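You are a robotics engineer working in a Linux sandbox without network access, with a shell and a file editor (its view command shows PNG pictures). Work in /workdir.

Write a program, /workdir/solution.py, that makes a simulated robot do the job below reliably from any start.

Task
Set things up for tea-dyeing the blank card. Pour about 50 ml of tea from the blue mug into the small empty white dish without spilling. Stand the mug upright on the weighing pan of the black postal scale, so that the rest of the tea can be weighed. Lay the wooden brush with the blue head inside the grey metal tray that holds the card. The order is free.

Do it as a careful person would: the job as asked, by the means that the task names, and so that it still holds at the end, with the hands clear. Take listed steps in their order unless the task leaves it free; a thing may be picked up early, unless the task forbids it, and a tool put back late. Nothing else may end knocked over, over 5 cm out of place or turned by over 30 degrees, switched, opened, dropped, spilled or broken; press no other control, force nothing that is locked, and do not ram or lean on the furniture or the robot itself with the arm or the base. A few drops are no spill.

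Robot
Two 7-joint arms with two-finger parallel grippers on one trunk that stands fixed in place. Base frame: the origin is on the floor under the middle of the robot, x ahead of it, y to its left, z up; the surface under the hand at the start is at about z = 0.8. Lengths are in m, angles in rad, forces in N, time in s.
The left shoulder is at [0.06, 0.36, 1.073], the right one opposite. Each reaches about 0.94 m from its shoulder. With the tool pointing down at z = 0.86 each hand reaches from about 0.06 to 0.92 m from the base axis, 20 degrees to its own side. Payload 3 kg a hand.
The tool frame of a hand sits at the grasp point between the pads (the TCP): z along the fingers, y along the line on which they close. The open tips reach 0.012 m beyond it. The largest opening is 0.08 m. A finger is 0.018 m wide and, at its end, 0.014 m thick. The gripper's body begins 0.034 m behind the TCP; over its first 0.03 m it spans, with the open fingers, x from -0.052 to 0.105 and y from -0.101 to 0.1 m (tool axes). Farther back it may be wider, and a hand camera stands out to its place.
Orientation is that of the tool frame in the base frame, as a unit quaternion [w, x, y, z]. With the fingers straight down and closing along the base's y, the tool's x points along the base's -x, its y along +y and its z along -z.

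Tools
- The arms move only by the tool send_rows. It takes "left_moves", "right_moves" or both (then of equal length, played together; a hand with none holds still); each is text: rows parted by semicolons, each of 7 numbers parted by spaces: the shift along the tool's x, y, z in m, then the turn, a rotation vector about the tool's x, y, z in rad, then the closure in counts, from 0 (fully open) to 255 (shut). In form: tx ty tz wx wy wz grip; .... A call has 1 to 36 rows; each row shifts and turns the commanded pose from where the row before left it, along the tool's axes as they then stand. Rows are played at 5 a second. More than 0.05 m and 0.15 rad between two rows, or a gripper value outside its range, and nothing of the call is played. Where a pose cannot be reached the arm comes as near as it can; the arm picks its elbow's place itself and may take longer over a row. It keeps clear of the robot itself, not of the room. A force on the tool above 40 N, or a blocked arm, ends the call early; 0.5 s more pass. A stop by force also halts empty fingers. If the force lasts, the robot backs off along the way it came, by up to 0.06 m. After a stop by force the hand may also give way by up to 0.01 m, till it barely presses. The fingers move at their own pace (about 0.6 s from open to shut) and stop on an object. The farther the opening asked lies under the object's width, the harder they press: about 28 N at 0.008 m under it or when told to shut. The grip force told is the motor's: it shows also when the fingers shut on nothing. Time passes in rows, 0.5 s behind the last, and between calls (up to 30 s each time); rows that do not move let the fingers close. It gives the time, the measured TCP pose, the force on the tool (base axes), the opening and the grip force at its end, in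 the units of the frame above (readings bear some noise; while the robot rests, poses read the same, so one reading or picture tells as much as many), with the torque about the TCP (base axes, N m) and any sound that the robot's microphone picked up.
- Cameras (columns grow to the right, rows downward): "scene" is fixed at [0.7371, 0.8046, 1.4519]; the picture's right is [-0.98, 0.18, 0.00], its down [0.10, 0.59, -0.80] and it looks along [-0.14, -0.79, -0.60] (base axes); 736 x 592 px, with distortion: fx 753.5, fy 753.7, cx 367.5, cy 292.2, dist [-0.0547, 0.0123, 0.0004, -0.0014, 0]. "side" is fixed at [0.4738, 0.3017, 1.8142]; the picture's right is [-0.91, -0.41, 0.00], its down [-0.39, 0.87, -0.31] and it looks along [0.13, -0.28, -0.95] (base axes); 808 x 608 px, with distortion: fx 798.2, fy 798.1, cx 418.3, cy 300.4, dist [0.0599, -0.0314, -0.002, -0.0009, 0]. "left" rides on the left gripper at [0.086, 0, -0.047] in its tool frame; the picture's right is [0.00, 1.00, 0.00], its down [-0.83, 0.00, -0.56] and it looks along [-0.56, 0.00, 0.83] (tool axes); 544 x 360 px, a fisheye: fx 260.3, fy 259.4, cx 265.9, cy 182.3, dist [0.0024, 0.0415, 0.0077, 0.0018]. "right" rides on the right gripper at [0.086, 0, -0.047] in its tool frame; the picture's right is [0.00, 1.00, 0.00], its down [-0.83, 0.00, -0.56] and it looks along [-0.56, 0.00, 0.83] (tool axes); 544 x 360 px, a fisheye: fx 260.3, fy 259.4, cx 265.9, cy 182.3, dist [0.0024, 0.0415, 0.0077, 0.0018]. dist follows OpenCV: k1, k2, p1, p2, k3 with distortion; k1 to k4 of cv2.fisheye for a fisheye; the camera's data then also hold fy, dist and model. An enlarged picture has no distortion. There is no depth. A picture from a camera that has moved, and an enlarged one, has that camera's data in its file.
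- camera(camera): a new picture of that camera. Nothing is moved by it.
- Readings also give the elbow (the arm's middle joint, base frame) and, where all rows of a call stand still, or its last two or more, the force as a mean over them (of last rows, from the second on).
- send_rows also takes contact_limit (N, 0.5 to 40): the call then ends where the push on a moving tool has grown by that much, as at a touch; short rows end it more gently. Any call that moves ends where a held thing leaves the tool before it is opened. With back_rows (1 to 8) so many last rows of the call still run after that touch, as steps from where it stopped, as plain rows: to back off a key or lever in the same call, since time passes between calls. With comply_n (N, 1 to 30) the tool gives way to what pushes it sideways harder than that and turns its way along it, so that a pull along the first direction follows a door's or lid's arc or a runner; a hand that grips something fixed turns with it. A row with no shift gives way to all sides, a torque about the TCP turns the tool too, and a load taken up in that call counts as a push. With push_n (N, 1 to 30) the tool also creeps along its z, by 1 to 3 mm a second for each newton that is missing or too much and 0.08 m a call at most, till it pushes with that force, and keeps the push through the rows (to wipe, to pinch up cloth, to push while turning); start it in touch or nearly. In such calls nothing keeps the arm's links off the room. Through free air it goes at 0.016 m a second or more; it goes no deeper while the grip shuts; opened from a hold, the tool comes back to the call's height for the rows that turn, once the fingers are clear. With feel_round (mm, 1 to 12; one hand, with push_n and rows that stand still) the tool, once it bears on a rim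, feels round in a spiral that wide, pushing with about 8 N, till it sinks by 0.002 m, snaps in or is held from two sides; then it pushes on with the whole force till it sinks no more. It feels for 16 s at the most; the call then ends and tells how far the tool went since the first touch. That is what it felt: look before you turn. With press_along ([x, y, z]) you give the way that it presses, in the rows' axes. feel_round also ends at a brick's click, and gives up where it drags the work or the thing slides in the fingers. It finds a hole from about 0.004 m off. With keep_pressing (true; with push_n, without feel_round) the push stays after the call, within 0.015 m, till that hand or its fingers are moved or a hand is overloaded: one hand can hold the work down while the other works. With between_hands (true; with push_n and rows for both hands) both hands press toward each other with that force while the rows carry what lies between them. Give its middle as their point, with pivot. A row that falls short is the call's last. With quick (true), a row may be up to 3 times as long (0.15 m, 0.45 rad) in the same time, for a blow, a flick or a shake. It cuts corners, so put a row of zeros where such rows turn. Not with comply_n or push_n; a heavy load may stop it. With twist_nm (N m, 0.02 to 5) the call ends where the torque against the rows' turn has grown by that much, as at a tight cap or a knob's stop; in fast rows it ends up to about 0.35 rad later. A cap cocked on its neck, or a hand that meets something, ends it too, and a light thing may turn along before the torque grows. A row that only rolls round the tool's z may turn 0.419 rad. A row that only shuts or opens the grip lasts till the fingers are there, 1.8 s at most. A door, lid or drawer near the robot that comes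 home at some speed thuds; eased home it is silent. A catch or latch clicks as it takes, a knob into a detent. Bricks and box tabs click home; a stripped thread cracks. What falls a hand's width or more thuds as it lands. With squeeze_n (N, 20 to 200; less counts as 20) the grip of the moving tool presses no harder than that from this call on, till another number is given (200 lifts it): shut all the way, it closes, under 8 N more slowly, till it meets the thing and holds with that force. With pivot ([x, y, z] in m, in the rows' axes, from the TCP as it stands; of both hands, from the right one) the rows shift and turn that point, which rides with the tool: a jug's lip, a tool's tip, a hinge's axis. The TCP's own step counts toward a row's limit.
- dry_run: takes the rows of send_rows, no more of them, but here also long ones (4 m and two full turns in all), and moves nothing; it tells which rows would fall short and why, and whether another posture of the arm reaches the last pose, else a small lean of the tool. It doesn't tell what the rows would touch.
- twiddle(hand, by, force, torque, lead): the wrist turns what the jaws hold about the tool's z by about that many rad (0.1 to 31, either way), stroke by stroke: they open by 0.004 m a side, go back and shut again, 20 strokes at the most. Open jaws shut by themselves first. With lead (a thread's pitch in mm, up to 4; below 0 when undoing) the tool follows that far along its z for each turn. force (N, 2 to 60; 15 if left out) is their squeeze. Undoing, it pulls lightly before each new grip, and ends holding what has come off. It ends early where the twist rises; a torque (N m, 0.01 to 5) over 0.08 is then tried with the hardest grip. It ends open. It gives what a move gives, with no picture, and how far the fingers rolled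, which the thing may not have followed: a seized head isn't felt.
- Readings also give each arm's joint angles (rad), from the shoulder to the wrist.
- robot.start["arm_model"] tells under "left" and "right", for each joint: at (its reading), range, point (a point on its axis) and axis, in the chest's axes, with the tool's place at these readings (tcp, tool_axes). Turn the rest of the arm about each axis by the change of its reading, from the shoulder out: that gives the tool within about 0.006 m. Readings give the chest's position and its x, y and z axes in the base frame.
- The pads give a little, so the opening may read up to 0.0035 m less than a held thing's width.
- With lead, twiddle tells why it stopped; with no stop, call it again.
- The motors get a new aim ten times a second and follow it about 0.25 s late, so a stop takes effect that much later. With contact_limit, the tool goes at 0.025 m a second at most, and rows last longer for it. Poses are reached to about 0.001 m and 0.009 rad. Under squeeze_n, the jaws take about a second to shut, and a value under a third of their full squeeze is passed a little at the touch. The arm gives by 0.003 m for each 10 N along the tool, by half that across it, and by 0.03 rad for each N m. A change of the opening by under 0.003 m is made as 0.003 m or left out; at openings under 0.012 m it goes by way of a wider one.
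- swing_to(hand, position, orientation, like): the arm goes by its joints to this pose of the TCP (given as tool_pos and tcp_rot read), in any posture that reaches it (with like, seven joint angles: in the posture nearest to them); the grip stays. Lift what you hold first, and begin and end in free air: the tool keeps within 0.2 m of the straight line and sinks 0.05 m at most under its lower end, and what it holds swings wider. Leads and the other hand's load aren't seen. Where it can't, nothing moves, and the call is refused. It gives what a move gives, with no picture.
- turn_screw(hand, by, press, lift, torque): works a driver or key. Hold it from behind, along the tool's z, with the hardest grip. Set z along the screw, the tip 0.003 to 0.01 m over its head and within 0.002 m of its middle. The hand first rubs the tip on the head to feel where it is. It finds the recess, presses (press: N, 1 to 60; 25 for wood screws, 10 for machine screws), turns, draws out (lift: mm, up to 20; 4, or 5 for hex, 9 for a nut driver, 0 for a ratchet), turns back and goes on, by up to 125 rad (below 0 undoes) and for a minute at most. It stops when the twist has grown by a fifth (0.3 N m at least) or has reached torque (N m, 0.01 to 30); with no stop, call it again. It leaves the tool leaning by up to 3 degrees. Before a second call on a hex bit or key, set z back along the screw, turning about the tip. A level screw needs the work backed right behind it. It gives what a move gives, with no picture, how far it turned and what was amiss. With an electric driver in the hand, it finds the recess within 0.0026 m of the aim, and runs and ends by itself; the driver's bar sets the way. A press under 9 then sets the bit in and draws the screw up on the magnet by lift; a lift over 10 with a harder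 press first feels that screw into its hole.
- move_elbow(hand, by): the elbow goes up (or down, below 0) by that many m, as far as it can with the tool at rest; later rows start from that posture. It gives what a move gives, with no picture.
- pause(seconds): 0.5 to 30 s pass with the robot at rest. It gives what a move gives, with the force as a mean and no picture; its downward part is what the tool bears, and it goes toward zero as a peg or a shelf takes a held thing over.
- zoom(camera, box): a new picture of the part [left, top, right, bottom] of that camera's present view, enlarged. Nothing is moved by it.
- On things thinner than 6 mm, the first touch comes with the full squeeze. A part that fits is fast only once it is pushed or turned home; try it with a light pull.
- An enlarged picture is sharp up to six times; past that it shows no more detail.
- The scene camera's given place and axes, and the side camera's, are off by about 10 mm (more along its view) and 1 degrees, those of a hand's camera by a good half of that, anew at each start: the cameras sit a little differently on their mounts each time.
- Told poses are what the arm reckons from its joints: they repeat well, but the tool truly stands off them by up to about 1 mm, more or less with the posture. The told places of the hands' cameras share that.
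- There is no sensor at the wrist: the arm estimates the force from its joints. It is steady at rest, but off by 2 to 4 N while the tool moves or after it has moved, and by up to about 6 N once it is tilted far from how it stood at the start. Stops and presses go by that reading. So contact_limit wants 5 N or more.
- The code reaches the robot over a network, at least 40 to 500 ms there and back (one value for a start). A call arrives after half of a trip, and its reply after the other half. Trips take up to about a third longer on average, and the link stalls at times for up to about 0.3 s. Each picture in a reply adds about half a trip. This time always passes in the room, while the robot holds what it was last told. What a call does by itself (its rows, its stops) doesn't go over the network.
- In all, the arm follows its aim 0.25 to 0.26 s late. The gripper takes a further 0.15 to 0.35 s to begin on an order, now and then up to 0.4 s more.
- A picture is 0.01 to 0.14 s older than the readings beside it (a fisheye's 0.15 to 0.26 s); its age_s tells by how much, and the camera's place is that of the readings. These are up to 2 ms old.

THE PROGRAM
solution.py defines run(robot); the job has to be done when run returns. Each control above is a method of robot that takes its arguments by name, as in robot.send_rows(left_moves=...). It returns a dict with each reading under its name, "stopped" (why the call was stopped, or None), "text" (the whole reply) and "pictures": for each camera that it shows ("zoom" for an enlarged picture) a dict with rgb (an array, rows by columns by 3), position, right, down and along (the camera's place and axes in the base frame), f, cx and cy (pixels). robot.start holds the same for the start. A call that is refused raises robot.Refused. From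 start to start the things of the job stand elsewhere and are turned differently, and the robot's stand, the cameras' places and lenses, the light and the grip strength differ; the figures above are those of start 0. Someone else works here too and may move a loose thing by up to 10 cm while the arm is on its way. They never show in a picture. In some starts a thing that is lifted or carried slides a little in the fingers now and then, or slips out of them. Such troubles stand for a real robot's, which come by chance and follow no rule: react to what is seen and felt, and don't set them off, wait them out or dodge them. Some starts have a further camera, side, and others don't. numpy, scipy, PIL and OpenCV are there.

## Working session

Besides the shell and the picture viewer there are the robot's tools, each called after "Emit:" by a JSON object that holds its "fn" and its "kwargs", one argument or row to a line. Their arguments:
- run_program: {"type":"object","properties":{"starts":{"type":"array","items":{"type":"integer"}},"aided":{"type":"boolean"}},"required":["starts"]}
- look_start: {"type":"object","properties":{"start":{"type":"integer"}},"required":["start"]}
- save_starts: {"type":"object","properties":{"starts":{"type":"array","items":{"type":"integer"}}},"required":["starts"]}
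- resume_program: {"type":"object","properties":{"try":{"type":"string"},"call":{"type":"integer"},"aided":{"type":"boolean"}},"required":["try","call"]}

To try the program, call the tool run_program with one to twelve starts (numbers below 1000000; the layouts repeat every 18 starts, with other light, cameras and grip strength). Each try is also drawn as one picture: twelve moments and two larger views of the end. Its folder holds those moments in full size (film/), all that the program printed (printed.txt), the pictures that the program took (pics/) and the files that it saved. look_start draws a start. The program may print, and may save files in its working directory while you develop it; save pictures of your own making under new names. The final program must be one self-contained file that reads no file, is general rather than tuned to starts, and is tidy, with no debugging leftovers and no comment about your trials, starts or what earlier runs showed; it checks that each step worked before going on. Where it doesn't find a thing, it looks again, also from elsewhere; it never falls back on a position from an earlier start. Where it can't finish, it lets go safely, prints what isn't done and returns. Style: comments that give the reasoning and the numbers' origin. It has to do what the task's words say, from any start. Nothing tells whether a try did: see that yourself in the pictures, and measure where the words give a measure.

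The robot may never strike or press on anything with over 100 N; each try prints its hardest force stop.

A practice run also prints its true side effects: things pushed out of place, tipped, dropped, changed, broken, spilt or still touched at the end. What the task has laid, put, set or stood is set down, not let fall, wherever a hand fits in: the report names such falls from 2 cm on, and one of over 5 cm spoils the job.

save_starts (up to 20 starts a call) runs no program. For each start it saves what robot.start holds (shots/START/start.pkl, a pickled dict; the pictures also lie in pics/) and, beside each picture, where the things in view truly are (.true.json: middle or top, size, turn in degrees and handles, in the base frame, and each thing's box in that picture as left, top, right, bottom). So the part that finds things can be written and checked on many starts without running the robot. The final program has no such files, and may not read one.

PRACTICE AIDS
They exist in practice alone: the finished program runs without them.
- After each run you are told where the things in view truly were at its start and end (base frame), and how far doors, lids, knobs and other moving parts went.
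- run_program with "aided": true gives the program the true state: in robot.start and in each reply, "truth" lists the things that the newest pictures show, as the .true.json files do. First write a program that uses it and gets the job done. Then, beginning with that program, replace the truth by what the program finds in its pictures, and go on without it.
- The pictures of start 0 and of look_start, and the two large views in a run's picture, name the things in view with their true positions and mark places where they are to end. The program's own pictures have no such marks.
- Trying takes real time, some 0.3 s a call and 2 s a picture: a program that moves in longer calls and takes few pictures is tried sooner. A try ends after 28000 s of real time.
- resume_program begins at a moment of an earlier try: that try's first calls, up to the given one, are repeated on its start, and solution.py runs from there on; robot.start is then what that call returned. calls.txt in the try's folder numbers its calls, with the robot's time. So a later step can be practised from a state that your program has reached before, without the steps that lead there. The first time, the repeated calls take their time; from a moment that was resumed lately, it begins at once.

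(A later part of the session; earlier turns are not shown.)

```bash
cd /workdir/dev && cat src/i_brush.py src/e_close.py
```

```text
# ------------------------------------------------------------------ the brush

TRAY_FLOOR = 0.002
HANDLE_WIDTH = 0.02
# The brush in its own frame: origin on top of its middle, x toward the head.
BRUSH = np.vstack([box_points((-BRUSH_LENGTH / 2, -HANDLE_WIDTH / 2, -BRUSH_THICKNESS),
                              (BRUSH_LENGTH / 2 - BRUSH_HEAD, HANDLE_WIDTH / 2, 0.0), 0.03),
                   box_points((BRUSH_LENGTH / 2 - BRUSH_HEAD, -BRUSH_WIDTH / 2, -BRUSH_THICKNESS),
                              (BRUSH_LENGTH / 2, BRUSH_WIDTH / 2, 0.003), 0.03)])


class BrushJob:
    """Lays the brush in the tray, taking it by the handle and carrying it low."""

    def __init__(self, room):
        self.room = room
        self.arm = None

    def room_in_tray(self, lying):
        """The least distance from the brush to the outside of the tray's rim."""
        return -self.room.tray.beside(placed(lying, BRUSH)).max()

    def laying_options(self, arm, held):
        """Ways to lay the brush, as (cost, arm, tool pose). Aslant, it has the most room all round."""
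        tray, options, tool = self.room.tray, [], np.linalg.inv(held)
        middle = (*tray.place[:2], COUNTER_Z + TRAY_FLOOR + BRUSH_THICKNESS)
        for yaw in tray.yaw + np.radians([half + skew for half in (0, 180) for skew in (-35, -25, -12, 0, 12, 25, 35)]):
            lying = level_pose(middle, yaw)
            pose = lying @ tool
            cost = (penalty(self.room_in_tray(lying), 0.012, 0.024) + 0.3 * abs(tool_yaw(pose))
                    + penalty(np.radians(88) - abs(tool_yaw(pose)), 0.0, 0.3) + penalty(arm.spare_reach(pose), 0.01, 0.03))
            if np.isfinite(cost):
                cost += penalty(self.room.clearance(placed(pose, HAND), self.room.brush), 0.003, 0.015)
            options.append((cost, arm, [pose]))
        return options

    def plan_grasp(self):
        """The arm, its tool pose and opening, and the brush's pose in the tool once the fingers shut; or None.

        Where the wall or the reach forbids gripping square across the handle, the fingers come
        down a little askew and swing the brush into line as they shut.
        """
        room, brush, options = self.room, self.room.brush, []
        in_tray = room.tray.beside(brush.place) < 0
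        head = Thing(placed(brush.pose(), [(BRUSH_LENGTH - BRUSH_HEAD) / 2, 0, 0]), brush.yaw, (BRUSH_HEAD, BRUSH_WIDTH))
        for arm, flip, along, pitch in itertools.product(
                room.arms, (0.0, np.pi), (0.025, 0.005, -0.015, -0.04, -0.07), (0.0, 0.1, 0.2, 0.3, 0.4)):
            # The fingertips' lowest corner just clears the counter.
            tcp = (along, 0.0, 0.0125 * np.cos(pitch) + 0.009 * np.sin(pitch) - BRUSH_THICKNESS)
            laying = None
            for skew in np.radians([0, -10, 10, -20, 20]):
                grasp = brush.pose() @ tool_pose(tcp, flip + skew, pitch)
                cost = (level_distance(arm.pose[:3, 3], brush.place) + abs(skew) + 0.5 * pitch + 3 * abs(along + 0.01) + 0.1 * abs(tool_yaw(grasp))
                        + penalty(np.radians(88) - abs(tool_yaw(grasp)), 0.0, 0.3)
                        + penalty(arm.spare_reach(raised(grasp, 0.08)), 0.003, 0.02))
                if not np.isfinite(cost):
                    continue
                held = np.linalg.inv(tool_pose(tcp, flip, pitch))
                laying = laying or min(self.laying_options(arm, held), key=lambda one: one[0])
                opening = 0.022 + (HANDLE_WIDTH + 0.018 * abs(np.sin(skew))) / np.cos(skew)
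                fingers = placed(grasp, finger_points(opening))
                cost += laying[0] + penalty(room.clearance(placed(grasp, HAND), brush), 0.003, 0.02)
                cost += penalty(head.gaps(fingers).min(), 0.005, 0.008)
                if np.isfinite(cost) and not in_tray:
                    cost += penalty(room.clearance(fingers, brush), -0.002, 0.008)
                    cost += penalty(room.clearance(placed(grasp @ held, BRUSH), brush), 0.002, 0.01) if skew else 0.0
                options.append((cost, arm, [raised(grasp, 0.08), grasp, *laying[2]], opening, held))
        best = room.cheapest(options)
        if best is None:
            return None
        print("grasp", best[1].name, round(best[0], 2), np.round(best[2][1][:3, 3], 3), "yaw", round(np.degrees(tool_yaw(best[2][1]))), "pitch", round(np.arccos(min(1, -best[2][1][2, 2])), 2), round(best[3], 3))  #DEV
        return best[1], best[2][1], best[3], best[4]

    def plan_slide(self):
        """A shift that takes the brush to where a hand has room round it, and the arm and tool pose for that."""
        room, brush, options = self.room, self.room.brush, []
        lying = placed(brush.pose(), BRUSH)
        square = tool_pose(brush.place, wrap(2 * brush.yaw) / 2, 0.0)
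        hand = placed(square, np.vstack([HAND, finger_points(0.045)]))
        least = min(room.clearance(lying, brush), 0.006) - 0.002

        def worth(shift):
            way = room.clearance(lying + np.linspace(0, shift, 6)[:, None], brush).min()
            on_top = lying[:, 0].min() + shift[0] > room.wall - COUNTER_DEPTH + 0.03
            return way > least and on_top, min(room.clearance(hand + shift, brush), 0.015) - 0.1 * np.linalg.norm(shift)

        shift = max((far * heading(angle) for far in (0.03, 0.06, 0.09) for angle in np.radians(np.arange(0, 360, 20))),
                    key=worth)
        # The fingers slip more easily on the head, but its side stands further off a wall.
        spots = {(along, 0.0, 0.0): 3 * abs(along) for along in (-0.07, -0.035, 0.0, 0.025)}
        spots.update({(0.052, aside, 0.003): 1.5 for aside in (-0.01, 0.01)})
        for arm, spot, yaw, pitch in itertools.product(room.arms, spots, np.radians(np.arange(-80, 81, 20)),
                                                       (0.1, 0.25, 0.4, 0.55)):
            # The fingertips bear with their lower edge, which is 0.009 m off the middle.
            touch = tool_pose(placed(brush.pose(), spot), yaw, pitch) @ frame((-0.009, 0.0, -0.0125))
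            poses = np.array([touch, frame(shift / 2) @ touch, frame(shift) @ touch])
            cost = (pitch + 0.2 * abs(yaw) + spots[spot] + penalty(arm.spare_reach(poses).min(), 0.005, 0.03)
                    + penalty(room.clearance(placed(poses, HAND), brush).min(), 0.001, 0.02))
            options.append((cost, arm, [raised(touch, 0.04), *poses]))
        best = room.cheapest(options) if worth(shift)[0] else None
        if best is None:
            raise Trouble("neither hand can take hold of the brush")
        print("slide", best[1].name, round(best[0], 2), np.round(shift, 3), np.round(best[2][1][:3, 3], 3), "yaw", round(np.degrees(tool_yaw(best[2][1]))), "pitch", round(np.arccos(min(1, -best[2][1][2, 2])), 2))  #DEV
        return shift, best[1], best[2][1]

    def slide_clear(self):
        """Draw the brush away from what hems it in, under the shut fingertips."""
        shift, arm, touch = self.plan_slide()
        arm.grip = SHUT
        if (self.room.travel(arm, raised(touch, 0.04)) and arm.go(raised(touch, 0.006), contact_limit=8.0)
                and arm.feel_down(0.011)):
            # The arm's give makes about 5 N of 0.0015 m; the rubber pads then hold better than the counter.
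            pressed = raised(arm.pose, -0.0015)
            arm.play([pressed] + glide(pressed, frame(shift) @ pressed, 0.04), contact_limit=15.0)
            print("slid", np.round(arm.pose[:3, 3] - touch[:3, 3], 4), arm.last[arm.name + "_wrist_force"])  #DEV
            self.room.brush.place += shift
        arm.go(raised(arm.pose, 0.05), speed=0.1)
        arm.set_grip(OPEN)

    def holding(self):
        return 0.007 < self.arm.width < 0.028

    def pick_up(self):
        """True once the brush is in the hand, a little above where it lay."""
        room = self.room
        nearest = min(room.arms, key=lambda one: level_distance(one.shoulder, room.brush.place))
        if room.find_again(nearest, "brush", 0.19) is None:
            return False
        plan = self.plan_grasp()
        if plan is None:
            self.slide_clear()
            return False
        arm, grasp, opening, held = plan
        self.arm, arm.grip = arm, grip_for(opening)
        if not room.travel(arm, raised(grasp, 0.04)):
            return False
        if not (shows_brush(arm.look(), room.brush.pose()) or "brush" in room.hard_to_see):
            room.look_for_missed(arm, "brush", 0.19)
            return False
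        # The handle is only 0.007 m thick, so the fingertips feel for the top that it lies on.
        if (arm.go(raised(grasp, 0.007), contact_limit=8.0) and arm.feel_down(0.014)
                and arm.pose[2, 3] < grasp[2, 3] + 0.005):
            print("touch", np.round(arm.pose[:3, 3] - grasp[:3, 3], 4), arm.last[arm.name + "_wrist_force"])  #DEV
            arm.go(raised(arm.pose, 0.001))
            arm.set_grip(SHUT)
            print("shut", arm.width)  #DEV
            if self.holding() and arm.go(raised(arm.pose, CARRY_GAP), speed=0.05) and self.holding():
                arm.take(arm.pose @ held, [BRUSH])
                room.brush = None
                return True
        arm.set_grip(grip_for(opening))
        arm.go(raised(grasp, 0.08))
        arm.set_grip(OPEN)
        return False

    def take_to_tray(self):
        """Carry the brush to over the tray. False if it has to be put down elsewhere first."""
        room, arm = self.room, self.arm
        best = room.cheapest(self.laying_options(arm, arm.held))
        if best is None or not room.carry(arm, best[2][0] @ arm.held, self.holding):
            return False
        if still_there(arm.look(), room.tray) or "tray" in room.hard_to_see:
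            return True
        self.let_go(room.tray)
        room.look_for_missed(arm, "tray", 0.27)
        return False

    def lay_down(self):
        """Feel for what lies under the brush, and let go."""
        room, arm = self.room, self.arm
        if self.holding():
            arm.feel_down(0.05)
        print("lay", np.round(arm.pose[:3, 3], 4), arm.width, arm.last[arm.name + "_wrist_force"])  #DEV
        lying, arm.held = arm.load_pose(), None
        room.brush = Thing((*lying[:2, 3], COUNTER_Z + BRUSH_THICKNESS), bearing(lying[:3, 0]), (BRUSH_LENGTH, BRUSH_WIDTH))
        # Off the card by a hair first, or the opening fingers would drag it.
        arm.go(raised(arm.pose, 0.001))
        arm.set_grip(grip_for(0.035))
        arm.go(raised(arm.pose, 0.06), speed=0.1)
        arm.set_grip(OPEN)

    def let_go(self, missed=None):
        if self.arm is not None and self.arm.held is not None:
            self.room.carry_aside(self.arm, self.holding, missed)
            self.lay_down()

    def look_into_tray(self):
        room = self.room
        view, brush = room.find_again(self.arm, "tray", 0.27), None
        if view is not None:
            survey = Survey([view], room.brush)
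            brush = find_brush(survey, room.on_counter(survey))
        if brush is None:
            room.survey("brush", "tray")
        else:
            room.brush = brush
        print("laid", np.round(room.brush.place, 4), round(np.degrees(room.brush.yaw)), round(self.room_in_tray(room.brush.pose()), 4))  #DEV

    def undone(self):
        """What is left to do, by what was last seen. The tray's rim is 0.002 m thick."""
        room = self.room
        laid = room.brush and room.tray and self.room_in_tray(room.brush.pose()) > 0.002
        return [] if laid else ["the brush is not in the tray"]

    def do(self):
        room = self.room
        if room.brush is None or room.tray is None:
            room.survey("brush", "tray")
        for _ in range(8):
            if self.arm is not None and room.tray.beside(room.brush.place) < 0:
                self.look_into_tray()
                if not self.undone():
                    return
            if self.pick_up() and self.take_to_tray():
                self.lay_down()
            self.let_go()


# ------------------------------------------------------------------ measuring from close by

# Standing, the mug can only be elsewhere on the top; held, it can only sink and tilt between the pads.
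STANDING_SPREAD = (0.006, 0.006, 0.001, 0.004, 0.004)
HELD_SPREAD = (0.0006, 0.0015, 0.006, 0.1, 0.04)


def held_volume(tilt):
    """The ml that the mug holds when tilted so far: its bore below the level of the lip."""
    across = np.linspace(-MUG_BORE, MUG_BORE, 200)
    depth = np.clip(MUG_DEPTH - np.multiply.outer(np.tan(tilt), MUG_BORE - across), 0, None)
    return 1e6 * (2 * np.sqrt(MUG_BORE ** 2 - across ** 2) * depth).sum(-1) * (across[1] - across[0])


def tilt_holding(volume):
    tilts = np.radians(np.arange(89.0, -0.1, -0.25))
    return np.interp(volume, held_volume(tilts), tilts)


def fit_rim(view, mug):
    """The middle of a standing mug's rim, from the line where its blue glaze ends; or None."""
    reach = view.focal[0] / np.linalg.norm(mug.place - view.position) * 0.001
    centre, on_edge = fit_outline(view, view.blueness(), lambda at: circle_outline(at, MUG_GLAZE), mug.place,
                                  [0.01, 0.01, 0.004], np.ceil(reach * np.array([8, 4, 1.5, 0.6])), 1.5)
    print("rim", np.round(centre, 4), round(on_edge.mean(), 2))  #DEV
    return centre if on_edge.mean() > 0.45 and abs(centre[2] - mug.place[2]) < 0.006 else None


def tea_depth(view, rim):
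    """How far under the rim the tea stands: where the white far wall turns dark; or None."""
    far = bearing(rim - view.position) + np.radians(np.arange(-40, 41, 4))
    depths = np.arange(0.005, MUG_DEPTH, 0.00025)
    points = rim + MUG_BORE * heading(far) - depths[:, None, None] * UP
    sight = points - view.position
    opening = view.position + sight * (rim[2] - view.position[2]) / sight[..., 2:]
    inside = level_distance(opening, rim) < MUG_BORE - 0.001
    shade = np.log(sample(cv2.GaussianBlur(view.rgb[..., 1:].mean(-1), (0, 0), 1.0), view.pixels(points)) + 6.0)
    drop = -ndimage.gaussian_filter1d(shade, 3, axis=0, order=1, mode="nearest") * inside
    # The tea may still be rocking a little, so the line may lie aslant.
    aside = np.sin(far - far.mean())
    rows = np.arange(len(depths))[:, None]
    lines = [ndimage.map_coordinates(drop, np.broadcast_arrays(rows + slant * aside, np.arange(len(far))), order=1).mean(1)
             for slant in np.arange(-12, 13, 2)]
    strength = np.max(lines, 0)
    print("level", round(depths[strength.argmax()], 4), round(strength.max(), 3))  #DEV
    return depths[strength.argmax()] if strength.max() > 0.02 else None


def shows_brush(view, pose):
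    """Whether a close view shows the brush in that pose: wood all along its handle, blue at its head."""
    tail, neck, tip = -BRUSH_LENGTH / 2, BRUSH_LENGTH / 2 - BRUSH_HEAD, BRUSH_LENGTH / 2
    for colour, first, last, least in (("wood", tail + 0.015, neck - 0.005, 0.8), ("blue", neck + 0.005, tip - 0.005, 0.4)):
        strip = placed(pose, np.linspace([(first, aside, 0.0) for aside in (-0.006, 0.0, 0.006)],
                                         [(last, aside, 0.0) for aside in (-0.006, 0.0, 0.006)], 24))
        seen = in_sight(view, strip[:, 1])
        found = sample(view.colours[colour], view.pixels(strip)).max(1)
        print("shows", colour, seen.sum(), round(float(found[seen].mean()), 2) if seen.any() else None)  #DEV
        if seen.sum() > 8 and found[seen].mean() < least:
            return False
    return True


def mug_outline(view, pose, handle, tcp):
    """The edge of the mug's blue body in a view, in the mug's own frame: both flanks, the foot, the rim.

    What is outside the picture or near the handle or the fingers is left out.
    """
    eye, tcp = placed(np.linalg.inv(pose), [view.position, tcp])
    facing, half = bearing(eye), np.arccos(min(MUG_BODY / np.hypot(*eye[:2]), 1.0))
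    rows = [(MUG_BODY * heading(angle) - depth * UP, UP, heading(angle))
            for angle in (facing - half, facing + half) for depth in np.linspace(0.012, 0.084, 9)]
    for angle in facing + half * np.linspace(-0.8, 0.8, 21):
        outward, along = heading(angle), heading(angle + np.pi / 2)
        rows += [(MUG_FOOT * outward - (MUG_HEIGHT - 0.003) * UP, along, -UP),
                 (MUG_GLAZE * outward, along, UP)]
    outline = np.stack(rows, 1)
    points = outline[0]
    arc = heading(handle) * MUG_HANDLE[:, :1] + (MUG_HANDLE[:, 1:] - MUG_HEIGHT) * UP
    apart = np.linalg.norm(unit(points - eye)[:, None] - unit(arc - eye), axis=-1) * np.linalg.norm(arc - eye, axis=-1)
    clear = (apart.min(1) > 0.010) & (np.linalg.norm(points - tcp, axis=1) > 0.017)
    return outline[:, clear & view.shows(view.pixels(placed(pose, points)), 6)]


def placed_outline(pose, outline):
    return placed(pose, outline[0]), *(outline[1:] @ pose[:3, :3].T)


def shifted_mug(pose, tcp, change):
    """A mug's pose shifted along its x, y and z, and tilted about its x and y at the TCP."""
    pivot = placed(np.linalg.inv(pose), tcp)
    return pose @ frame(pivot, turn(change[..., 3:] @ np.eye(2, 3))) @ frame(change[..., :3] - pivot)


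def slid_mug(view, last, handle, tcp):
    """Roughly how a held mug hangs now: since its last pose it may have sunk, swung and drooped."""
    outline = mug_outline(view, last, handle, tcp)
    normals = outline_in_picture(view, placed_outline(last, outline))[1]
    changes = np.stack(np.meshgrid(0.0, 0.0, np.arange(0.002, -0.025, -0.002), np.radians(np.arange(-16, 17, 2)),
                                   np.radians(np.arange(-4, 21, 2))), -1).reshape(-1, 5)
    poses = shifted_mug(last, tcp, changes)
    pixels, image = view.pixels(placed(poses, outline[0])), view.blueness()
    steps = np.clip(sample(image, pixels - 4 * normals) - sample(image, pixels + 4 * normals), -15, 15) / 15
    return poses[(steps.mean(1) - 0.01 * np.linalg.norm(changes / HELD_SPREAD, axis=1)).argmax()]


def fit_mug(view, guess, handle, tcp, spread):
    """The pose of a mug right before the hand, and the share of its outline that was found.

    A mug's pose has its origin in the middle of the rim and z up its axis; `handle` is the
    handle's direction in it. `spread` is how far it may be off the guess, as for shifted_mug.
    """
    outline = mug_outline(view, guess, handle, tcp)
    reaches = (20, 9, 4, 2) if spread is STANDING_SPREAD else (7, 4, 2)
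    change, on_edge = fit_outline(view, view.blueness(), lambda by: placed_outline(shifted_mug(guess, tcp, by), outline),
                                  np.zeros(5), spread, reaches, 2.0, -1)
    print("mugfit", np.round(change[:3] * 1000, 1), np.round(np.degrees(change[3:]), 1), len(on_edge), round(on_edge.mean(), 2))  #DEV
    return shifted_mug(guess, tcp, change), on_edge.mean()
```

```bash
cd /workdir/dev && sed -i 's/^POUR_ONSET = .*/POUR_ONSET = np.array([-32.0, -22.0, -4.0, 15.0, 28.0, 31.0])/' src/h_mug.py && rm -rf src_v3 && cp -r src src_v3 && ./build.sh "DEVOPT.update(record=True,display=True)" && cat sm.py && cat disp.py && cat lg.sh
```

```text
1740 /workdir/solution.py
import sys,glob,re
for d in sorted(glob.glob('/workdir/runs/%03d_*'%int(sys.argv[1])),key=lambda d:int(d.split('start')[-1])):
    L=open(d+'/log.txt').read().splitlines(); o=[]; last=None
    for l in L:
        w=l.split()
        if not w: continue
        if w[0]=='wall': o.append('S'+''.join('-'+n[0] for n in ('scale','tray','dish','mug','brush') if n+' None' in l))
        elif w[0]=='dish': o.append('d%s/%s'%(w[-3][1:],w[-1]))
        elif w[0]=='pinched': o.append('P'+arm); last=None
        elif w[0]=='pinch': arm=w[1][0]
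        elif w[0]=='grasp': g='G%s(%s)'%(w[1][0],w[2])
        elif w[0]=='shut': o.append(g+w[1][3:])
        elif w[0]=='held':
            z=float(re.findall(r'\[([^\]]*)\]',l)[0].split()[2])
            if last is None or abs(z-last)>1.5: o.append('z%.0f'%z)
            last=z
        elif w[0]=='pour': o.append('POUR')
        elif w[0]=='volume': o.append('v%s/%s'%(w[1],w[3]))
        elif w[0]=='there': o.append('t'+re.findall(r'\] ([-\d.]+)',l)[0])
        elif w[0]=='again': o.append('a'+w[1][0]+('!' if 'None' in l else ''))
        elif w[0]=='shows': o.append(w[1][0]+w[2]+':'+w[3])
        elif w[0]=='laid': o.append('laid'+w[-1])
        elif w[0] in('missed','detour','dry','Not','About','slide','Trouble:'): o.append(w[0].upper())
        elif w[0]=='stopped': o.append('x')
        elif w[0]=='leg': o.append('.')
    print(d.split('start')[-1],' '.join(o).replace('. .','..').replace('. .','..'))
import sys,glob,cv2,numpy as np,re
ims=[]
for d in sorted(glob.glob('/workdir/runs/%03d_*'%int(sys.argv[1])),key=lambda d:int(d.split('start')[-1])):
    for f in sorted(glob.glob(d+'/**/display*.png',recursive=True)):
        im=cv2.imread(f); cv2.putText(im,d.split('/')[-1].replace('_start',' s'),(2,105),0,0.5,(0,0,255),1,cv2.LINE_AA); ims.append(im)
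while len(ims)%6 and len(ims)>6: ims.append(ims[0]*0)
cv2.imwrite('/workdir/dev/m.png',np.vstack([np.hstack(ims[i:i+6]) for i in range(0,len(ims),6)]))
#!/bin/bash
# lg.sh RUN [pattern-to-drop]
for d in /workdir/runs/$1*; do echo "== $d"; grep -v "^mugfit\|^rim\|^level${2:+\\|$2}" $d/log.txt | cut -c1-${W:-150}; done
```

Emit:
{"fn": "run_program", "kwargs": {
  "starts": [5400,5401,5402,5403,5404,5405,5406,5407,5408]
}}

```text
start 5400: the program ran to its end; ended at 155 s after 96 calls; force stops 0; side effects: none; picture: runs/030_start5400/film.png
truly, at the start (base frame, m): mug middle [0.818, 0.122, 0.847], turned 172.0 degrees; dye dish middle [0.579, 0.077, 0.815], turned 157.0 degrees; postal scale pan top [0.676, 0.27, 0.818], turned -90.0 degrees; paste brush middle [0.86, -0.074, 0.806], turned 66.0 degrees; dyeing tray top [0.63, -0.087, 0.802], turned 3.0 degrees; sponge middle [0.59, -0.3, 0.816]; spray bottle trigger middle [0.878, -0.269, 0.98], turned to -0.0 degrees (shut 0.0, open 20.0); dyeing tray middle [0.63, -0.087, 0.807], turned 3.0 degrees; blank dyeing card middle [0.63, -0.087, 0.802], turned 6.0 degrees; spray bottle middle [0.878, -0.3, 0.912], turned -90.0 degrees; postal scale tare button middle [0.572, 0.215, 0.819], slid to -0.0 (shut 0.0, open 0.002); postal scale middle [0.658, 0.27, 0.809], turned -90.0 degrees; wax pellet middle [0.629, 0.451, 0.805], turned -39.0 degrees; wax pellet middle [0.651, 0.454, 0.805], turned 29.0 degrees; wax pellet middle [0.632, 0.473, 0.805], turned -56.0 degrees; wax pellet middle [0.669, 0.456, 0.805], turned 97.0 degrees
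truly, at the end (base frame, m): mug middle [0.657, 0.27, 0.865], turned 171.0 degrees; dye dish middle [0.579, 0.077, 0.815], turned 157.0 degrees; postal scale pan top [0.676, 0.27, 0.818], turned -90.0 degrees; paste brush middle [0.629, -0.089, 0.808], turned -22.0 degrees; dyeing tray top [0.63, -0.087, 0.802], turned 3.0 degrees; bee seal die middle [0.55, 0.56, 0.844], turned -90.0 degrees; sponge middle [0.59, -0.3, 0.816]; wax pellet middle [0.629, 0.451, 0.805], turned -39.0 degrees; wax pellet middle [0.632, 0.473, 0.805], turned -56.0 degrees; wax pellet middle [0.633, 0.492, 0.805], turned -73.0 degrees; wax pellet middle [0.634, 0.507, 0.805], turned -90.0 degrees; wax pellet middle [0.649, 0.474, 0.805], turned 12.0 degrees; wax pellet middle [0.647, 0.489, 0.805], turned -5.0 degrees; wax pellet middle [0.651, 0.454, 0.805], turned 29.0 degrees; wax pellet middle [0.647, 0.504, 0.805], turned -22.0 degrees; wax pellet tray middle [0.65, 0.48, 0.806], turned -90.0 degrees
truly, parts that move: spray bottle trigger turns from 0 (shut) to 20 (open) degrees: -0 at the start, -0 to -0 on the way, -0 at the end; postal scale tare button slides from 0 (shut) to 2 (open) mm: -0 at the start, -0 to -0 on the way, -0 at the end; right supply cupboard door turns from 0 (shut) to 108 (open) degrees: 0 at the start, 0 to 0 on the way, 0 at the end

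start 5401: the program ran to its end; ended at 181 s after 96 calls; force stops 0; side effects: none; picture: runs/030_start5401/film.png
truly, at the start (base frame, m): mug middle [0.811, 0.073, 0.847], turned 141.0 degrees; dye dish middle [0.547, 0.121, 0.815], turned -163.0 degrees; postal scale pan top [0.578, 0.276, 0.818], turned -90.0 degrees; paste brush middle [0.77, -0.126, 0.806], turned -97.0 degrees; dyeing tray top [0.569, -0.109, 0.802], turned -97.0 degrees; spray bottle trigger middle [0.78, -0.264, 0.98], turned to -0.0 degrees (shut 0.0, open 20.0); spray bottle middle [0.78, -0.295, 0.912], turned -90.0 degrees; sponge middle [0.54, -0.35, 0.816]; dyeing tray middle [0.569, -0.109, 0.807], turned -97.0 degrees; blank dyeing card middle [0.569, -0.109, 0.802], turned -94.0 degrees; postal scale tare button middle [0.474, 0.221, 0.819], slid to -0.0 (shut 0.0, open 0.002); postal scale middle [0.56, 0.276, 0.809], turned -90.0 degrees; wax pellet middle [0.579, 0.401, 0.805], turned -39.0 degrees; wax pellet middle [0.601, 0.404, 0.805], turned 29.0 degrees; wax pellet middle [0.581, 0.423, 0.805], turned -56.0 degrees; wax pellet middle [0.619, 0.406, 0.805], turned 97.0 degrees
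truly, at the end (base frame, m): mug middle [0.558, 0.285, 0.865], turned 143.0 degrees; dye dish middle [0.547, 0.121, 0.815], turned -163.0 degrees; postal scale pan top [0.578, 0.276, 0.818], turned -90.0 degrees; paste brush middle [0.561, -0.108, 0.808], turned -118.0 degrees; dyeing tray top [0.569, -0.109, 0.802], turned -97.0 degrees; bee seal die middle [0.5, 0.51, 0.844], turned -90.0 degrees; sponge middle [0.54, -0.35, 0.816]; wax pellet middle [0.581, 0.423, 0.805], turned -56.0 degrees; wax pellet middle [0.583, 0.442, 0.805], turned -73.0 degrees; wax pellet middle [0.584, 0.457, 0.805], turned -90.0 degrees; wax pellet middle [0.579, 0.401, 0.805], turned -39.0 degrees; stone tile middle [0.51, 0.62, 0.804], turned -90.0 degrees; wax pellet middle [0.597, 0.454, 0.805], turned -22.0 degrees; wax pellet middle [0.597, 0.439, 0.805], turned -5.0 degrees; wax pellet middle [0.599, 0.424, 0.805], turned 12.0 degrees; wax pellet tray middle [0.6, 0.43, 0.806], turned -90.0 degrees
truly, parts that move: spray bottle trigger turns from 0 (shut) to 20 (open) degrees: -0 at the start, -0 to -0 on the way, -0 at the end; postal scale tare button slides from 0 (shut) to 2 (open) mm: -0 at the start, -0 to -0 on the way, -0 at the end; right supply cupboard door turns from 0 (shut) to 108 (open) degrees: 0 at the start, 0 to 0 on the way, 0 at the end

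start 5402: the program ran to its end; ended at 203 s after 111 calls; force stops 0; side effects: none; picture: runs/030_start5402/film.png
truly, at the start (base frame, m): mug middle [0.824, 0.06, 0.847], turned -66.0 degrees; dye dish middle [0.629, 0.007, 0.815], turned 94.0 degrees; postal scale pan top [0.615, 0.17, 0.818], turned -90.0 degrees; paste brush middle [0.801, -0.206, 0.806], turned -74.0 degrees; dyeing tray top [0.545, -0.185, 0.802], turned 83.0 degrees; spray bottle trigger middle [0.817, -0.369, 0.98], turned to -0.0 degrees (shut 0.0, open 20.0); postal scale tare button middle [0.511, 0.115, 0.819], slid to -0.0 (shut 0.0, open 0.002); postal scale middle [0.597, 0.17, 0.809], turned -90.0 degrees; wax pellet middle [0.579, 0.351, 0.805], turned -39.0 degrees; bee seal die middle [0.5, 0.46, 0.844], turned -90.0 degrees; wax pellet middle [0.601, 0.354, 0.805], turned 29.0 degrees; wax pellet middle [0.581, 0.373, 0.805], turned -56.0 degrees; wax pellet middle [0.599, 0.374, 0.805], turned 12.0 degrees; wax pellet middle [0.619, 0.356, 0.805], turned 97.0 degrees; wax pellet middle [0.583, 0.392, 0.805], turned -73.0 degrees; sponge middle [0.54, -0.4, 0.816]
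truly, at the end (base frame, m): mug middle [0.624, 0.153, 0.865], turned -62.0 degrees; dye dish middle [0.629, 0.007, 0.815], turned 94.0 degrees; postal scale pan top [0.615, 0.17, 0.818], turned -90.0 degrees; paste brush middle [0.541, -0.188, 0.808], turned 59.0 degrees; dyeing tray top [0.545, -0.185, 0.802], turned 83.0 degrees; bee seal die middle [0.5, 0.46, 0.844], turned -90.0 degrees; sponge middle [0.54, -0.4, 0.816]; stone tile middle [0.51, 0.57, 0.804], turned -90.0 degrees; dyeing tray middle [0.545, -0.185, 0.807], turned 83.0 degrees; blank dyeing card middle [0.545, -0.185, 0.802], turned 86.0 degrees; wax pellet tray middle [0.6, 0.38, 0.806], turned -90.0 degrees; wax warmer switch middle [0.639, 0.51, 0.822], turned to 8.0 degrees (shut 8.0, open -8.0); melting spoon middle [0.7, 0.569, 0.852], turned -90.0 degrees; wax warmer middle [0.687, 0.553, 0.826], turned -90.0 degrees
truly, parts that move: spray bottle trigger turns from 0 (shut) to 20 (open) degrees: -0 at the start, -0 to -0 on the way, -0 at the end; postal scale tare button slides from 0 (shut) to 2 (open) mm: -0 at the start, -0 to -0 on the way, -0 at the end; right supply cupboard door turns from 0 (shut) to 108 (open) degrees: 0 at the start, 0 to 0 on the way, 0 at the end; wax warmer switch turns from 8 (shut) to -8 (open) degrees: 8 at the start, 8 to 8 on the way, 8 at the end

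start 5403: the program ran to its end; ended at 121 s after 83 calls; force stops 0; side effects: none; picture: runs/030_start5403/film.png
truly, at the start (base frame, m): mug middle [0.801, 0.057, 0.847], turned -19.0 degrees; dye dish middle [0.58, 0.134, 0.815], turned -90.0 degrees; postal scale pan top [0.628, 0.274, 0.818], turned -90.0 degrees; paste brush middle [0.833, -0.129, 0.806], turned 156.0 degrees; dyeing tray top [0.61, -0.046, 0.802], turned -90.0 degrees; spray bottle trigger middle [0.83, -0.266, 0.98], turned to -0.0 degrees (shut 0.0, open 20.0); postal scale middle [0.61, 0.274, 0.809], turned -90.0 degrees; wax pellet middle [0.629, 0.401, 0.805], turned -39.0 degrees; wax pellet middle [0.651, 0.404, 0.805], turned 29.0 degrees; wax pellet middle [0.631, 0.423, 0.805], turned -56.0 degrees; wax pellet middle [0.669, 0.406, 0.805], turned 97.0 degrees; wax pellet middle [0.649, 0.424, 0.805], turned 12.0 degrees; bee seal die middle [0.55, 0.51, 0.844], turned -90.0 degrees; wax pellet middle [0.671, 0.422, 0.805], turned 80.0 degrees; wax pellet middle [0.633, 0.442, 0.805], turned -73.0 degrees; wax pellet tray middle [0.65, 0.43, 0.806], turned -90.0 degrees
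truly, at the end (base frame, m): mug middle [0.641, 0.264, 0.865], turned -29.0 degrees; dye dish middle [0.58, 0.134, 0.815], turned -90.0 degrees; postal scale pan top [0.628, 0.274, 0.818], turned -90.0 degrees; paste brush middle [0.607, -0.04, 0.808], turned 115.0 degrees; dyeing tray top [0.61, -0.046, 0.802], turned -90.0 degrees; bee seal die middle [0.55, 0.51, 0.844], turned -90.0 degrees; sponge middle [0.59, -0.35, 0.816]; stone tile middle [0.56, 0.62, 0.804], turned -90.0 degrees; wax pellet middle [0.631, 0.423, 0.805], turned -56.0 degrees; wax pellet middle [0.633, 0.442, 0.805], turned -73.0 degrees; wax pellet middle [0.634, 0.457, 0.805], turned -90.0 degrees; wax pellet middle [0.629, 0.401, 0.805], turned -39.0 degrees; postal scale tare button middle [0.524, 0.219, 0.819], slid to -0.0 (shut 0.0, open 0.002); wax pellet middle [0.647, 0.454, 0.805], turned -22.0 degrees; wax pellet middle [0.647, 0.439, 0.805], turned -5.0 degrees; wax pellet middle [0.649, 0.424, 0.805], turned 12.0 degrees
truly, parts that move: spray bottle trigger turns from 0 (shut) to 20 (open) degrees: -0 at the start, -0 to -0 on the way, -0 at the end; postal scale tare button slides from 0 (shut) to 2 (open) mm: -0 at the start, -0 to -0 on the way, -0 at the end; right supply cupboard door turns from 0 (shut) to 108 (open) degrees: 0 at the start, 0 to 0 on the way, 0 at the end

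start 5404: the program ran to its end; ended at 138 s after 84 calls; force stops 0; side effects: none; picture: runs/030_start5404/film.png
truly, at the start (base frame, m): mug middle [0.81, -0.167, 0.847], turned 153.0 degrees; dye dish middle [0.53, 0.045, 0.815], turned -90.0 degrees; postal scale pan top [0.578, 0.185, 0.818], turned -90.0 degrees; paste brush middle [0.71, -0.215, 0.806], turned -90.0 degrees; dyeing tray top [0.56, -0.135, 0.802], turned -90.0 degrees; spray bottle trigger middle [0.78, -0.354, 0.98], turned to -0.0 degrees (shut 0.0, open 20.0); sponge middle [0.54, -0.35, 0.816]; spray bottle middle [0.78, -0.385, 0.912], turned -90.0 degrees; postal scale tare button middle [0.474, 0.13, 0.819], slid to -0.0 (shut 0.0, open 0.002); postal scale middle [0.56, 0.185, 0.809], turned -90.0 degrees; dyeing tray middle [0.56, -0.135, 0.807], turned -90.0 degrees; blank dyeing card middle [0.56, -0.135, 0.802], turned -87.0 degrees; paste tin middle [0.79, 0.265, 0.811], turned -90.0 degrees
truly, at the end (base frame, m): mug middle [0.558, 0.181, 0.865], turned -166.0 degrees; dye dish middle [0.53, 0.045, 0.815], turned -90.0 degrees; postal scale pan top [0.578, 0.185, 0.818], turned -90.0 degrees; paste brush middle [0.562, -0.139, 0.808], turned -65.0 degrees; dyeing tray top [0.56, -0.135, 0.802], turned -90.0 degrees; bee seal die middle [0.5, 0.51, 0.844], turned -90.0 degrees; sponge middle [0.54, -0.35, 0.816]; wax pellet middle [0.584, 0.457, 0.805], turned -90.0 degrees; stone tile middle [0.51, 0.62, 0.804], turned -90.0 degrees; wax pellet tray middle [0.6, 0.43, 0.806], turned -90.0 degrees; dyeing tray middle [0.56, -0.135, 0.807], turned -90.0 degrees; blank dyeing card middle [0.56, -0.135, 0.802], turned -87.0 degrees; wax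 warmer switch middle [0.639, 0.56, 0.822], turned to 8.0 degrees (shut 8.0, open -8.0); spray bottle trigger middle [0.78, -0.354, 0.98], turned to -0.0 degrees (shut 0.0, open 20.0); postal scale middle [0.56, 0.185, 0.809], turned -90.0 degrees; melting spoon middle [0.7, 0.618, 0.852], turned -90.0 degrees
truly, parts that move: spray bottle trigger turns from 0 (shut) to 20 (open) degrees: -0 at the start, -0 to -0 on the way, -0 at the end; postal scale tare button slides from 0 (shut) to 2 (open) mm: -0 at the start, -0 to -0 on the way, -0 at the end; wax warmer switch turns from 8 (shut) to -8 (open) degrees: 8 at the start, 8 to 8 on the way, 8 at the end; right supply cupboard door turns from 0 (shut) to 108 (open) degrees: 0 at the start, 0 to 0 on the way, 0 at the end; left supply cupboard door turns from 0 (shut) to 108 (open) degrees: 0 at the start, 0 to 0 on the way, 0 at the end

start 5405: the program ran to its end; ended at 127 s after 87 calls; force stops 0; side effects: none; picture: runs/030_start5405/film.png
truly, at the start (base frame, m): mug middle [0.732, 0.075, 0.847], turned 96.0 degrees; dye dish middle [0.48, 0.136, 0.815], turned -90.0 degrees; postal scale pan top [0.528, 0.276, 0.818], turned -90.0 degrees; paste brush middle [0.728, -0.109, 0.806], turned 9.0 degrees; dyeing tray top [0.51, -0.044, 0.802], turned -90.0 degrees; postal scale tare button middle [0.424, 0.221, 0.819], slid to -0.0 (shut 0.0, open 0.002); spray bottle trigger middle [0.73, -0.264, 0.98], turned to -0.0 degrees (shut 0.0, open 20.0); postal scale middle [0.51, 0.276, 0.809], turned -90.0 degrees; wax pellet middle [0.529, 0.401, 0.805], turned -39.0 degrees; dyeing tray middle [0.51, -0.044, 0.807], turned -90.0 degrees; blank dyeing card middle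 [0.51, -0.044, 0.802], turned -87.0 degrees; wax pellet middle [0.551, 0.404, 0.805], turned 29.0 degrees; wax pellet middle [0.531, 0.423, 0.805], turned -56.0 degrees; bee seal die middle [0.45, 0.51, 0.844], turned -90.0 degrees; wax pellet middle [0.569, 0.406, 0.805], turned 97.0 degrees; wax pellet middle [0.549, 0.424, 0.805], turned 12.0 degrees
truly, at the end (base frame, m): mug middle [0.512, 0.283, 0.865], turned 145.0 degrees; dye dish middle [0.48, 0.136, 0.815], turned -90.0 degrees; postal scale pan top [0.528, 0.276, 0.818], turned -90.0 degrees; paste brush middle [0.504, -0.043, 0.808], turned -65.0 degrees; dyeing tray top [0.51, -0.044, 0.802], turned -90.0 degrees; bee seal die middle [0.45, 0.51, 0.844], turned -90.0 degrees; sponge middle [0.49, -0.35, 0.816]; wax pellet middle [0.533, 0.442, 0.805], turned -73.0 degrees; wax pellet middle [0.531, 0.423, 0.805], turned -56.0 degrees; wax pellet middle [0.534, 0.457, 0.805], turned -90.0 degrees; wax pellet middle [0.529, 0.401, 0.805], turned -39.0 degrees; wax pellet middle [0.547, 0.454, 0.805], turned -22.0 degrees; wax pellet middle [0.547, 0.439, 0.805], turned -5.0 degrees; wax pellet middle [0.549, 0.424, 0.805], turned 12.0 degrees; wax pellet tray middle [0.55, 0.43, 0.806], turned -90.0 degrees; wax pellet middle [0.551, 0.404, 0.805], turned 29.0 degrees
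truly, parts that move: postal scale tare button slides from 0 (shut) to 2 (open) mm: -0 at the start, -0 to -0 on the way, -0 at the end; spray bottle trigger turns from 0 (shut) to 20 (open) degrees: -0 at the start, -0 to -0 on the way, -0 at the end; right supply cupboard door turns from 0 (shut) to 108 (open) degrees: 0 at the start, 0 to 0 on the way, 0 at the end

start 5406: the program ran to its end; ended at 125 s after 82 calls; force stops 0; side effects: none; picture: runs/030_start5406/film.png
truly, at the start (base frame, m): mug middle [0.813, -0.008, 0.847], turned -162.0 degrees; dye dish middle [0.53, 0.018, 0.815], turned -90.0 degrees; postal scale pan top [0.578, 0.158, 0.818], turned -90.0 degrees; paste brush middle [0.764, -0.216, 0.806], turned -57.0 degrees; dyeing tray top [0.56, -0.162, 0.802], turned -90.0 degrees; spray bottle trigger middle [0.78, -0.382, 0.98], turned to -0.0 degrees (shut 0.0, open 20.0); postal scale middle [0.56, 0.158, 0.809], turned -90.0 degrees; paste tin middle [0.79, 0.238, 0.811], turned -90.0 degrees; dyeing tray middle [0.56, -0.162, 0.807], turned -90.0 degrees; blank dyeing card middle [0.56, -0.162, 0.802], turned -87.0 degrees; sponge middle [0.54, -0.35, 0.816]; postal scale tare button middle [0.474, 0.103, 0.819], slid to -0.0 (shut 0.0, open 0.002); wax pellet middle [0.619, 0.406, 0.805], turned 97.0 degrees; wax pellet middle [0.601, 0.404, 0.805], turned 29.0 degrees; wax pellet middle [0.579, 0.401, 0.805], turned -39.0 degrees; wax warmer plug middle [0.878, 0.46, 0.93], turned -90.0 degrees
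truly, at the end (base frame, m): mug middle [0.568, 0.143, 0.865], turned -126.0 degrees; dye dish middle [0.53, 0.018, 0.815], turned -90.0 degrees; postal scale pan top [0.578, 0.158, 0.818], turned -90.0 degrees; paste brush middle [0.558, -0.164, 0.808], turned -65.0 degrees; dyeing tray top [0.56, -0.162, 0.802], turned -90.0 degrees; bee seal die middle [0.5, 0.51, 0.844], turned -90.0 degrees; sponge middle [0.54, -0.35, 0.816]; wax pellet middle [0.581, 0.423, 0.805], turned -56.0 degrees; wax pellet middle [0.583, 0.442, 0.805], turned -73.0 degrees; wax pellet middle [0.584, 0.457, 0.805], turned -90.0 degrees; wax pellet middle [0.579, 0.401, 0.805], turned -39.0 degrees; stone tile middle [0.51, 0.62, 0.804], turned -90.0 degrees; wax pellet middle [0.597, 0.454, 0.805], turned -22.0 degrees; wax pellet middle [0.597, 0.439, 0.805], turned -5.0 degrees; wax pellet middle [0.599, 0.424, 0.805], turned 12.0 degrees; wax pellet tray middle [0.6, 0.43, 0.806], turned -90.0 degrees
truly, parts that move: spray bottle trigger turns from 0 (shut) to 20 (open) degrees: -0 at the start, -0 to -0 on the way, -0 at the end; postal scale tare button slides from 0 (shut) to 2 (open) mm: -0 at the start, -0 to -0 on the way, -0 at the end; right supply cupboard door turns from 0 (shut) to 108 (open) degrees: 0 at the start, 0 to 0 on the way, 0 at the end

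start 5407: the program ran to its end; ended at 146 s after 104 calls; force stops 0; side effects: none; picture: runs/030_start5407/film.png
truly, at the start (base frame, m): mug middle [0.782, 0.076, 0.847], turned 79.0 degrees; dye dish middle [0.554, 0.13, 0.815], turned -90.0 degrees; postal scale pan top [0.602, 0.27, 0.818], turned -90.0 degrees; paste brush middle [0.788, -0.117, 0.806], turned 120.0 degrees; dyeing tray top [0.584, -0.05, 0.802], turned -90.0 degrees; spray bottle trigger middle [0.804, -0.269, 0.98], turned to -0.0 degrees (shut 0.0, open 20.0); postal scale middle [0.584, 0.27, 0.809], turned -90.0 degrees; spray bottle middle [0.804, -0.3, 0.912], turned -90.0 degrees; sponge middle [0.54, -0.3, 0.816]; postal scale tare button middle [0.498, 0.215, 0.819], slid to -0.0 (shut 0.0, open 0.002); wax pellet middle [0.619, 0.456, 0.805], turned 97.0 degrees; wax pellet middle [0.601, 0.454, 0.805], turned 29.0 degrees; wax pellet middle [0.579, 0.451, 0.805], turned -39.0 degrees; paste tin middle [0.814, 0.35, 0.811], turned -90.0 degrees; dyeing tray middle [0.584, -0.05, 0.807], turned -90.0 degrees; blank dyeing card middle [0.584, -0.05, 0.802], turned -87.0 degrees
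truly, at the end (base frame, m): mug middle [0.588, 0.28, 0.865], turned 137.0 degrees; dye dish middle [0.554, 0.13, 0.815], turned -90.0 degrees; postal scale pan top [0.602, 0.27, 0.818], turned -90.0 degrees; paste brush middle [0.58, -0.044, 0.808], turned 119.0 degrees; dyeing tray top [0.584, -0.05, 0.802], turned -90.0 degrees; bee seal die middle [0.5, 0.56, 0.844], turned -90.0 degrees; sponge middle [0.54, -0.3, 0.816]; wax pellet middle [0.579, 0.451, 0.805], turned -39.0 degrees; wax pellet middle [0.582, 0.473, 0.805], turned -56.0 degrees; wax pellet middle [0.583, 0.492, 0.805], turned -73.0 degrees; wax pellet middle [0.584, 0.507, 0.805], turned -90.0 degrees; wax pellet middle [0.599, 0.474, 0.805], turned 12.0 degrees; wax pellet middle [0.597, 0.489, 0.805], turned -5.0 degrees; wax pellet middle [0.601, 0.454, 0.805], turned 29.0 degrees; wax pellet middle [0.597, 0.504, 0.805], turned -22.0 degrees; wax pellet tray middle [0.6, 0.48, 0.806], turned -90.0 degrees
truly, parts that move: spray bottle trigger turns from 0 (shut) to 20 (open) degrees: -0 at the start, -0 to -0 on the way, -0 at the end; postal scale tare button slides from 0 (shut) to 2 (open) mm: -0 at the start, -0 to -0 on the way, -0 at the end; right supply cupboard door turns from 0 (shut) to 108 (open) degrees: 0 at the start, 0 to 0 on the way, 0 at the end

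start 5408: the program ran to its end; ended at 178 s after 140 calls; force stops 0; side effects: none; picture: runs/030_start5408/film.png
truly, at the start (base frame, m): mug middle [0.756, 0.221, 0.847], turned -22.0 degrees; dye dish middle [0.53, 0.129, 0.815], turned -90.0 degrees; postal scale pan top [0.578, 0.269, 0.818], turned -90.0 degrees; paste brush middle [0.6, -0.255, 0.806], turned 178.0 degrees; dyeing tray top [0.679, -0.058, 0.802], turned 2.0 degrees; spray bottle trigger middle [0.78, -0.27, 0.98], turned to -0.0 degrees (shut 0.0, open 20.0); postal scale tare button middle [0.474, 0.214, 0.819], slid to -0.0 (shut 0.0, open 0.002); spray bottle middle [0.78, -0.301, 0.912], turned -90.0 degrees; postal scale middle [0.56, 0.269, 0.809], turned -90.0 degrees; wax pellet middle [0.579, 0.401, 0.805], turned -39.0 degrees; wax pellet middle [0.601, 0.404, 0.805], turned 29.0 degrees; sponge middle [0.54, -0.35, 0.816]; wax pellet middle [0.581, 0.423, 0.805], turned -56.0 degrees; wax pellet middle [0.619, 0.406, 0.805], turned 97.0 degrees; wax pellet middle [0.599, 0.424, 0.805], turned 12.0 degrees; bee seal die middle [0.5, 0.51, 0.844], turned -90.0 degrees
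truly, at the end (base frame, m): mug middle [0.589, 0.254, 0.865], turned -46.0 degrees; dye dish middle [0.53, 0.129, 0.815], turned -90.0 degrees; postal scale pan top [0.578, 0.269, 0.818], turned -90.0 degrees; paste brush middle [0.671, -0.056, 0.808], turned 157.0 degrees; dyeing tray top [0.675, -0.065, 0.802], turned 4.0 degrees; bee seal die middle [0.5, 0.51, 0.844], turned -90.0 degrees; sponge middle [0.54, -0.35, 0.816]; wax pellet middle [0.581, 0.423, 0.805], turned -56.0 degrees; wax pellet middle [0.583, 0.442, 0.805], turned -73.0 degrees; wax pellet middle [0.584, 0.457, 0.805], turned -90.0 degrees; wax pellet middle [0.579, 0.401, 0.805], turned -39.0 degrees; stone tile middle [0.51, 0.62, 0.804], turned -90.0 degrees; wax pellet middle [0.597, 0.454, 0.805], turned -22.0 degrees; wax pellet middle [0.597, 0.439, 0.805], turned -5.0 degrees; wax pellet middle [0.599, 0.424, 0.805], turned 12.0 degrees; wax pellet tray middle [0.6, 0.43, 0.806], turned -90.0 degrees
truly, parts that move: spray bottle trigger turns from 0 (shut) to 20 (open) degrees: -0 at the start, -0 to -0 on the way, -0 at the end; postal scale tare button slides from 0 (shut) to 2 (open) mm: -0 at the start, -0 to -0 on the way, -0 at the end; right supply cupboard door turns from 0 (shut) to 108 (open) degrees: 0 at the start, 0 to 0 on the way, 0 at the end
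```

```bash
cd /workdir/dev && python3 sm.py 30 && python3 disp.py 30
```

```text
5400 d.67/1.0 S d.58/1.0 d.73/0.72 am v180.1/0.0 Pl z-16 ... d.71/0.45 POUR .. t0.86 x am v126.5/53.6 as ab SLIDE x ab w24:1.0 b24:0.89 x Gr(0.65)165 ... t0.87 x at laid0.0169 S-d
5401 d.66/1.0 S d.61/1.0 d.8/1.0 am v176.4/0.0 Pl z-16 ... d.49/0.32 POUR .. t0.85 x am v121.9/54.5 as ab w23:0.04 DETOUR ab ab w24:1.0 b24:1.0 x Gr(1.12)231 .. t0.79 x at laid0.0128 S-d
5402 d.71/1.0 S d.81/0.88 d.76/1.0 am v178.3/0.0 Pl z-17 .. d.75/0.64 POUR .. z-14 t0.91 x am v124.7/53.6 as ab SLIDE x ab w24:1.0 b24:0.92 x Gr(0.88)162 x . ab w24:1.0 b24:0.96 x Gr(0.65)165 ... t0.81 x at laid0.0183 S-d
5403 d.7/1.0 S d.69/1.0 d.81/1.0 am v179.2/0.0 Pl z-15 .. d.79/0.61 POUR .. t0.79 x am v128.4/50.8 as ab w24:1.0 b24:1.0 x Gr(0.75)224 .. t0.89 x at laid0.016 S-d
5404 d.61/1.0 S d.76/1.0 d.74/0.94 am v181.0/0.0 Pr z-17 .... d.67/0.73 POUR . t0.91 x am v130.2/50.8 as ab w20:1.0 b0:None x Gr(1.04)158 .. t0.91 x at laid0.0162 S-d
5405 d.8/1.0 S d.65/1.0 d.12/0.16 am v177.3/0.0 d.04/1.0 Pl z-15 ... d.65/0.32 POUR .. t0.82 x am v124.7/52.6 as ab w24:1.0 b24:1.0 x Gr(0.59)165 ... t0.88 x at laid0.019 S-d
5406 d.72/1.0 S d.75/0.78 d.78/1.0 am v180.1/0.0 Pr z-16 ... d.83/0.36 POUR . t0.84 x am v133.0/47.1 as ab w24:1.0 b24:1.0 x Gr(0.68)164 .. t0.9 x at laid0.0174 S-d
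5407 d.74/1.0 S d.73/1.0 d.27/0.28 am v181.0/0.0 d.78/1.0 Pl z-15 ... d.43/0.18 d.75/1.0 POUR .. t0.84 x am v131.2/49.9 as ab w19:1.0 b24:1.0 x Gr(1.23)226 x . ab w24:1.0 b21:1.0 x Gr(0.69)188 .. t0.79 x at laid0.0147 S-d
5408 d.66/1.0 S d.73/1.0 d.49/0.46 am v180.1/0.0 Pl z-15 . z-0 . x am v179.2/0.0 Pl z-15 x . am v178.3/0.0 Pl z-15 . z-1 . x am v179.2/0.0 Pl z-16 .. d.77/0.62 z-11 POUR .. t0.82 x am v126.5/52.6 as ab w24:1.0 b2:1.0 x Gr(0.42)159 .. t0.65 x at laid0.0122 S-d
```

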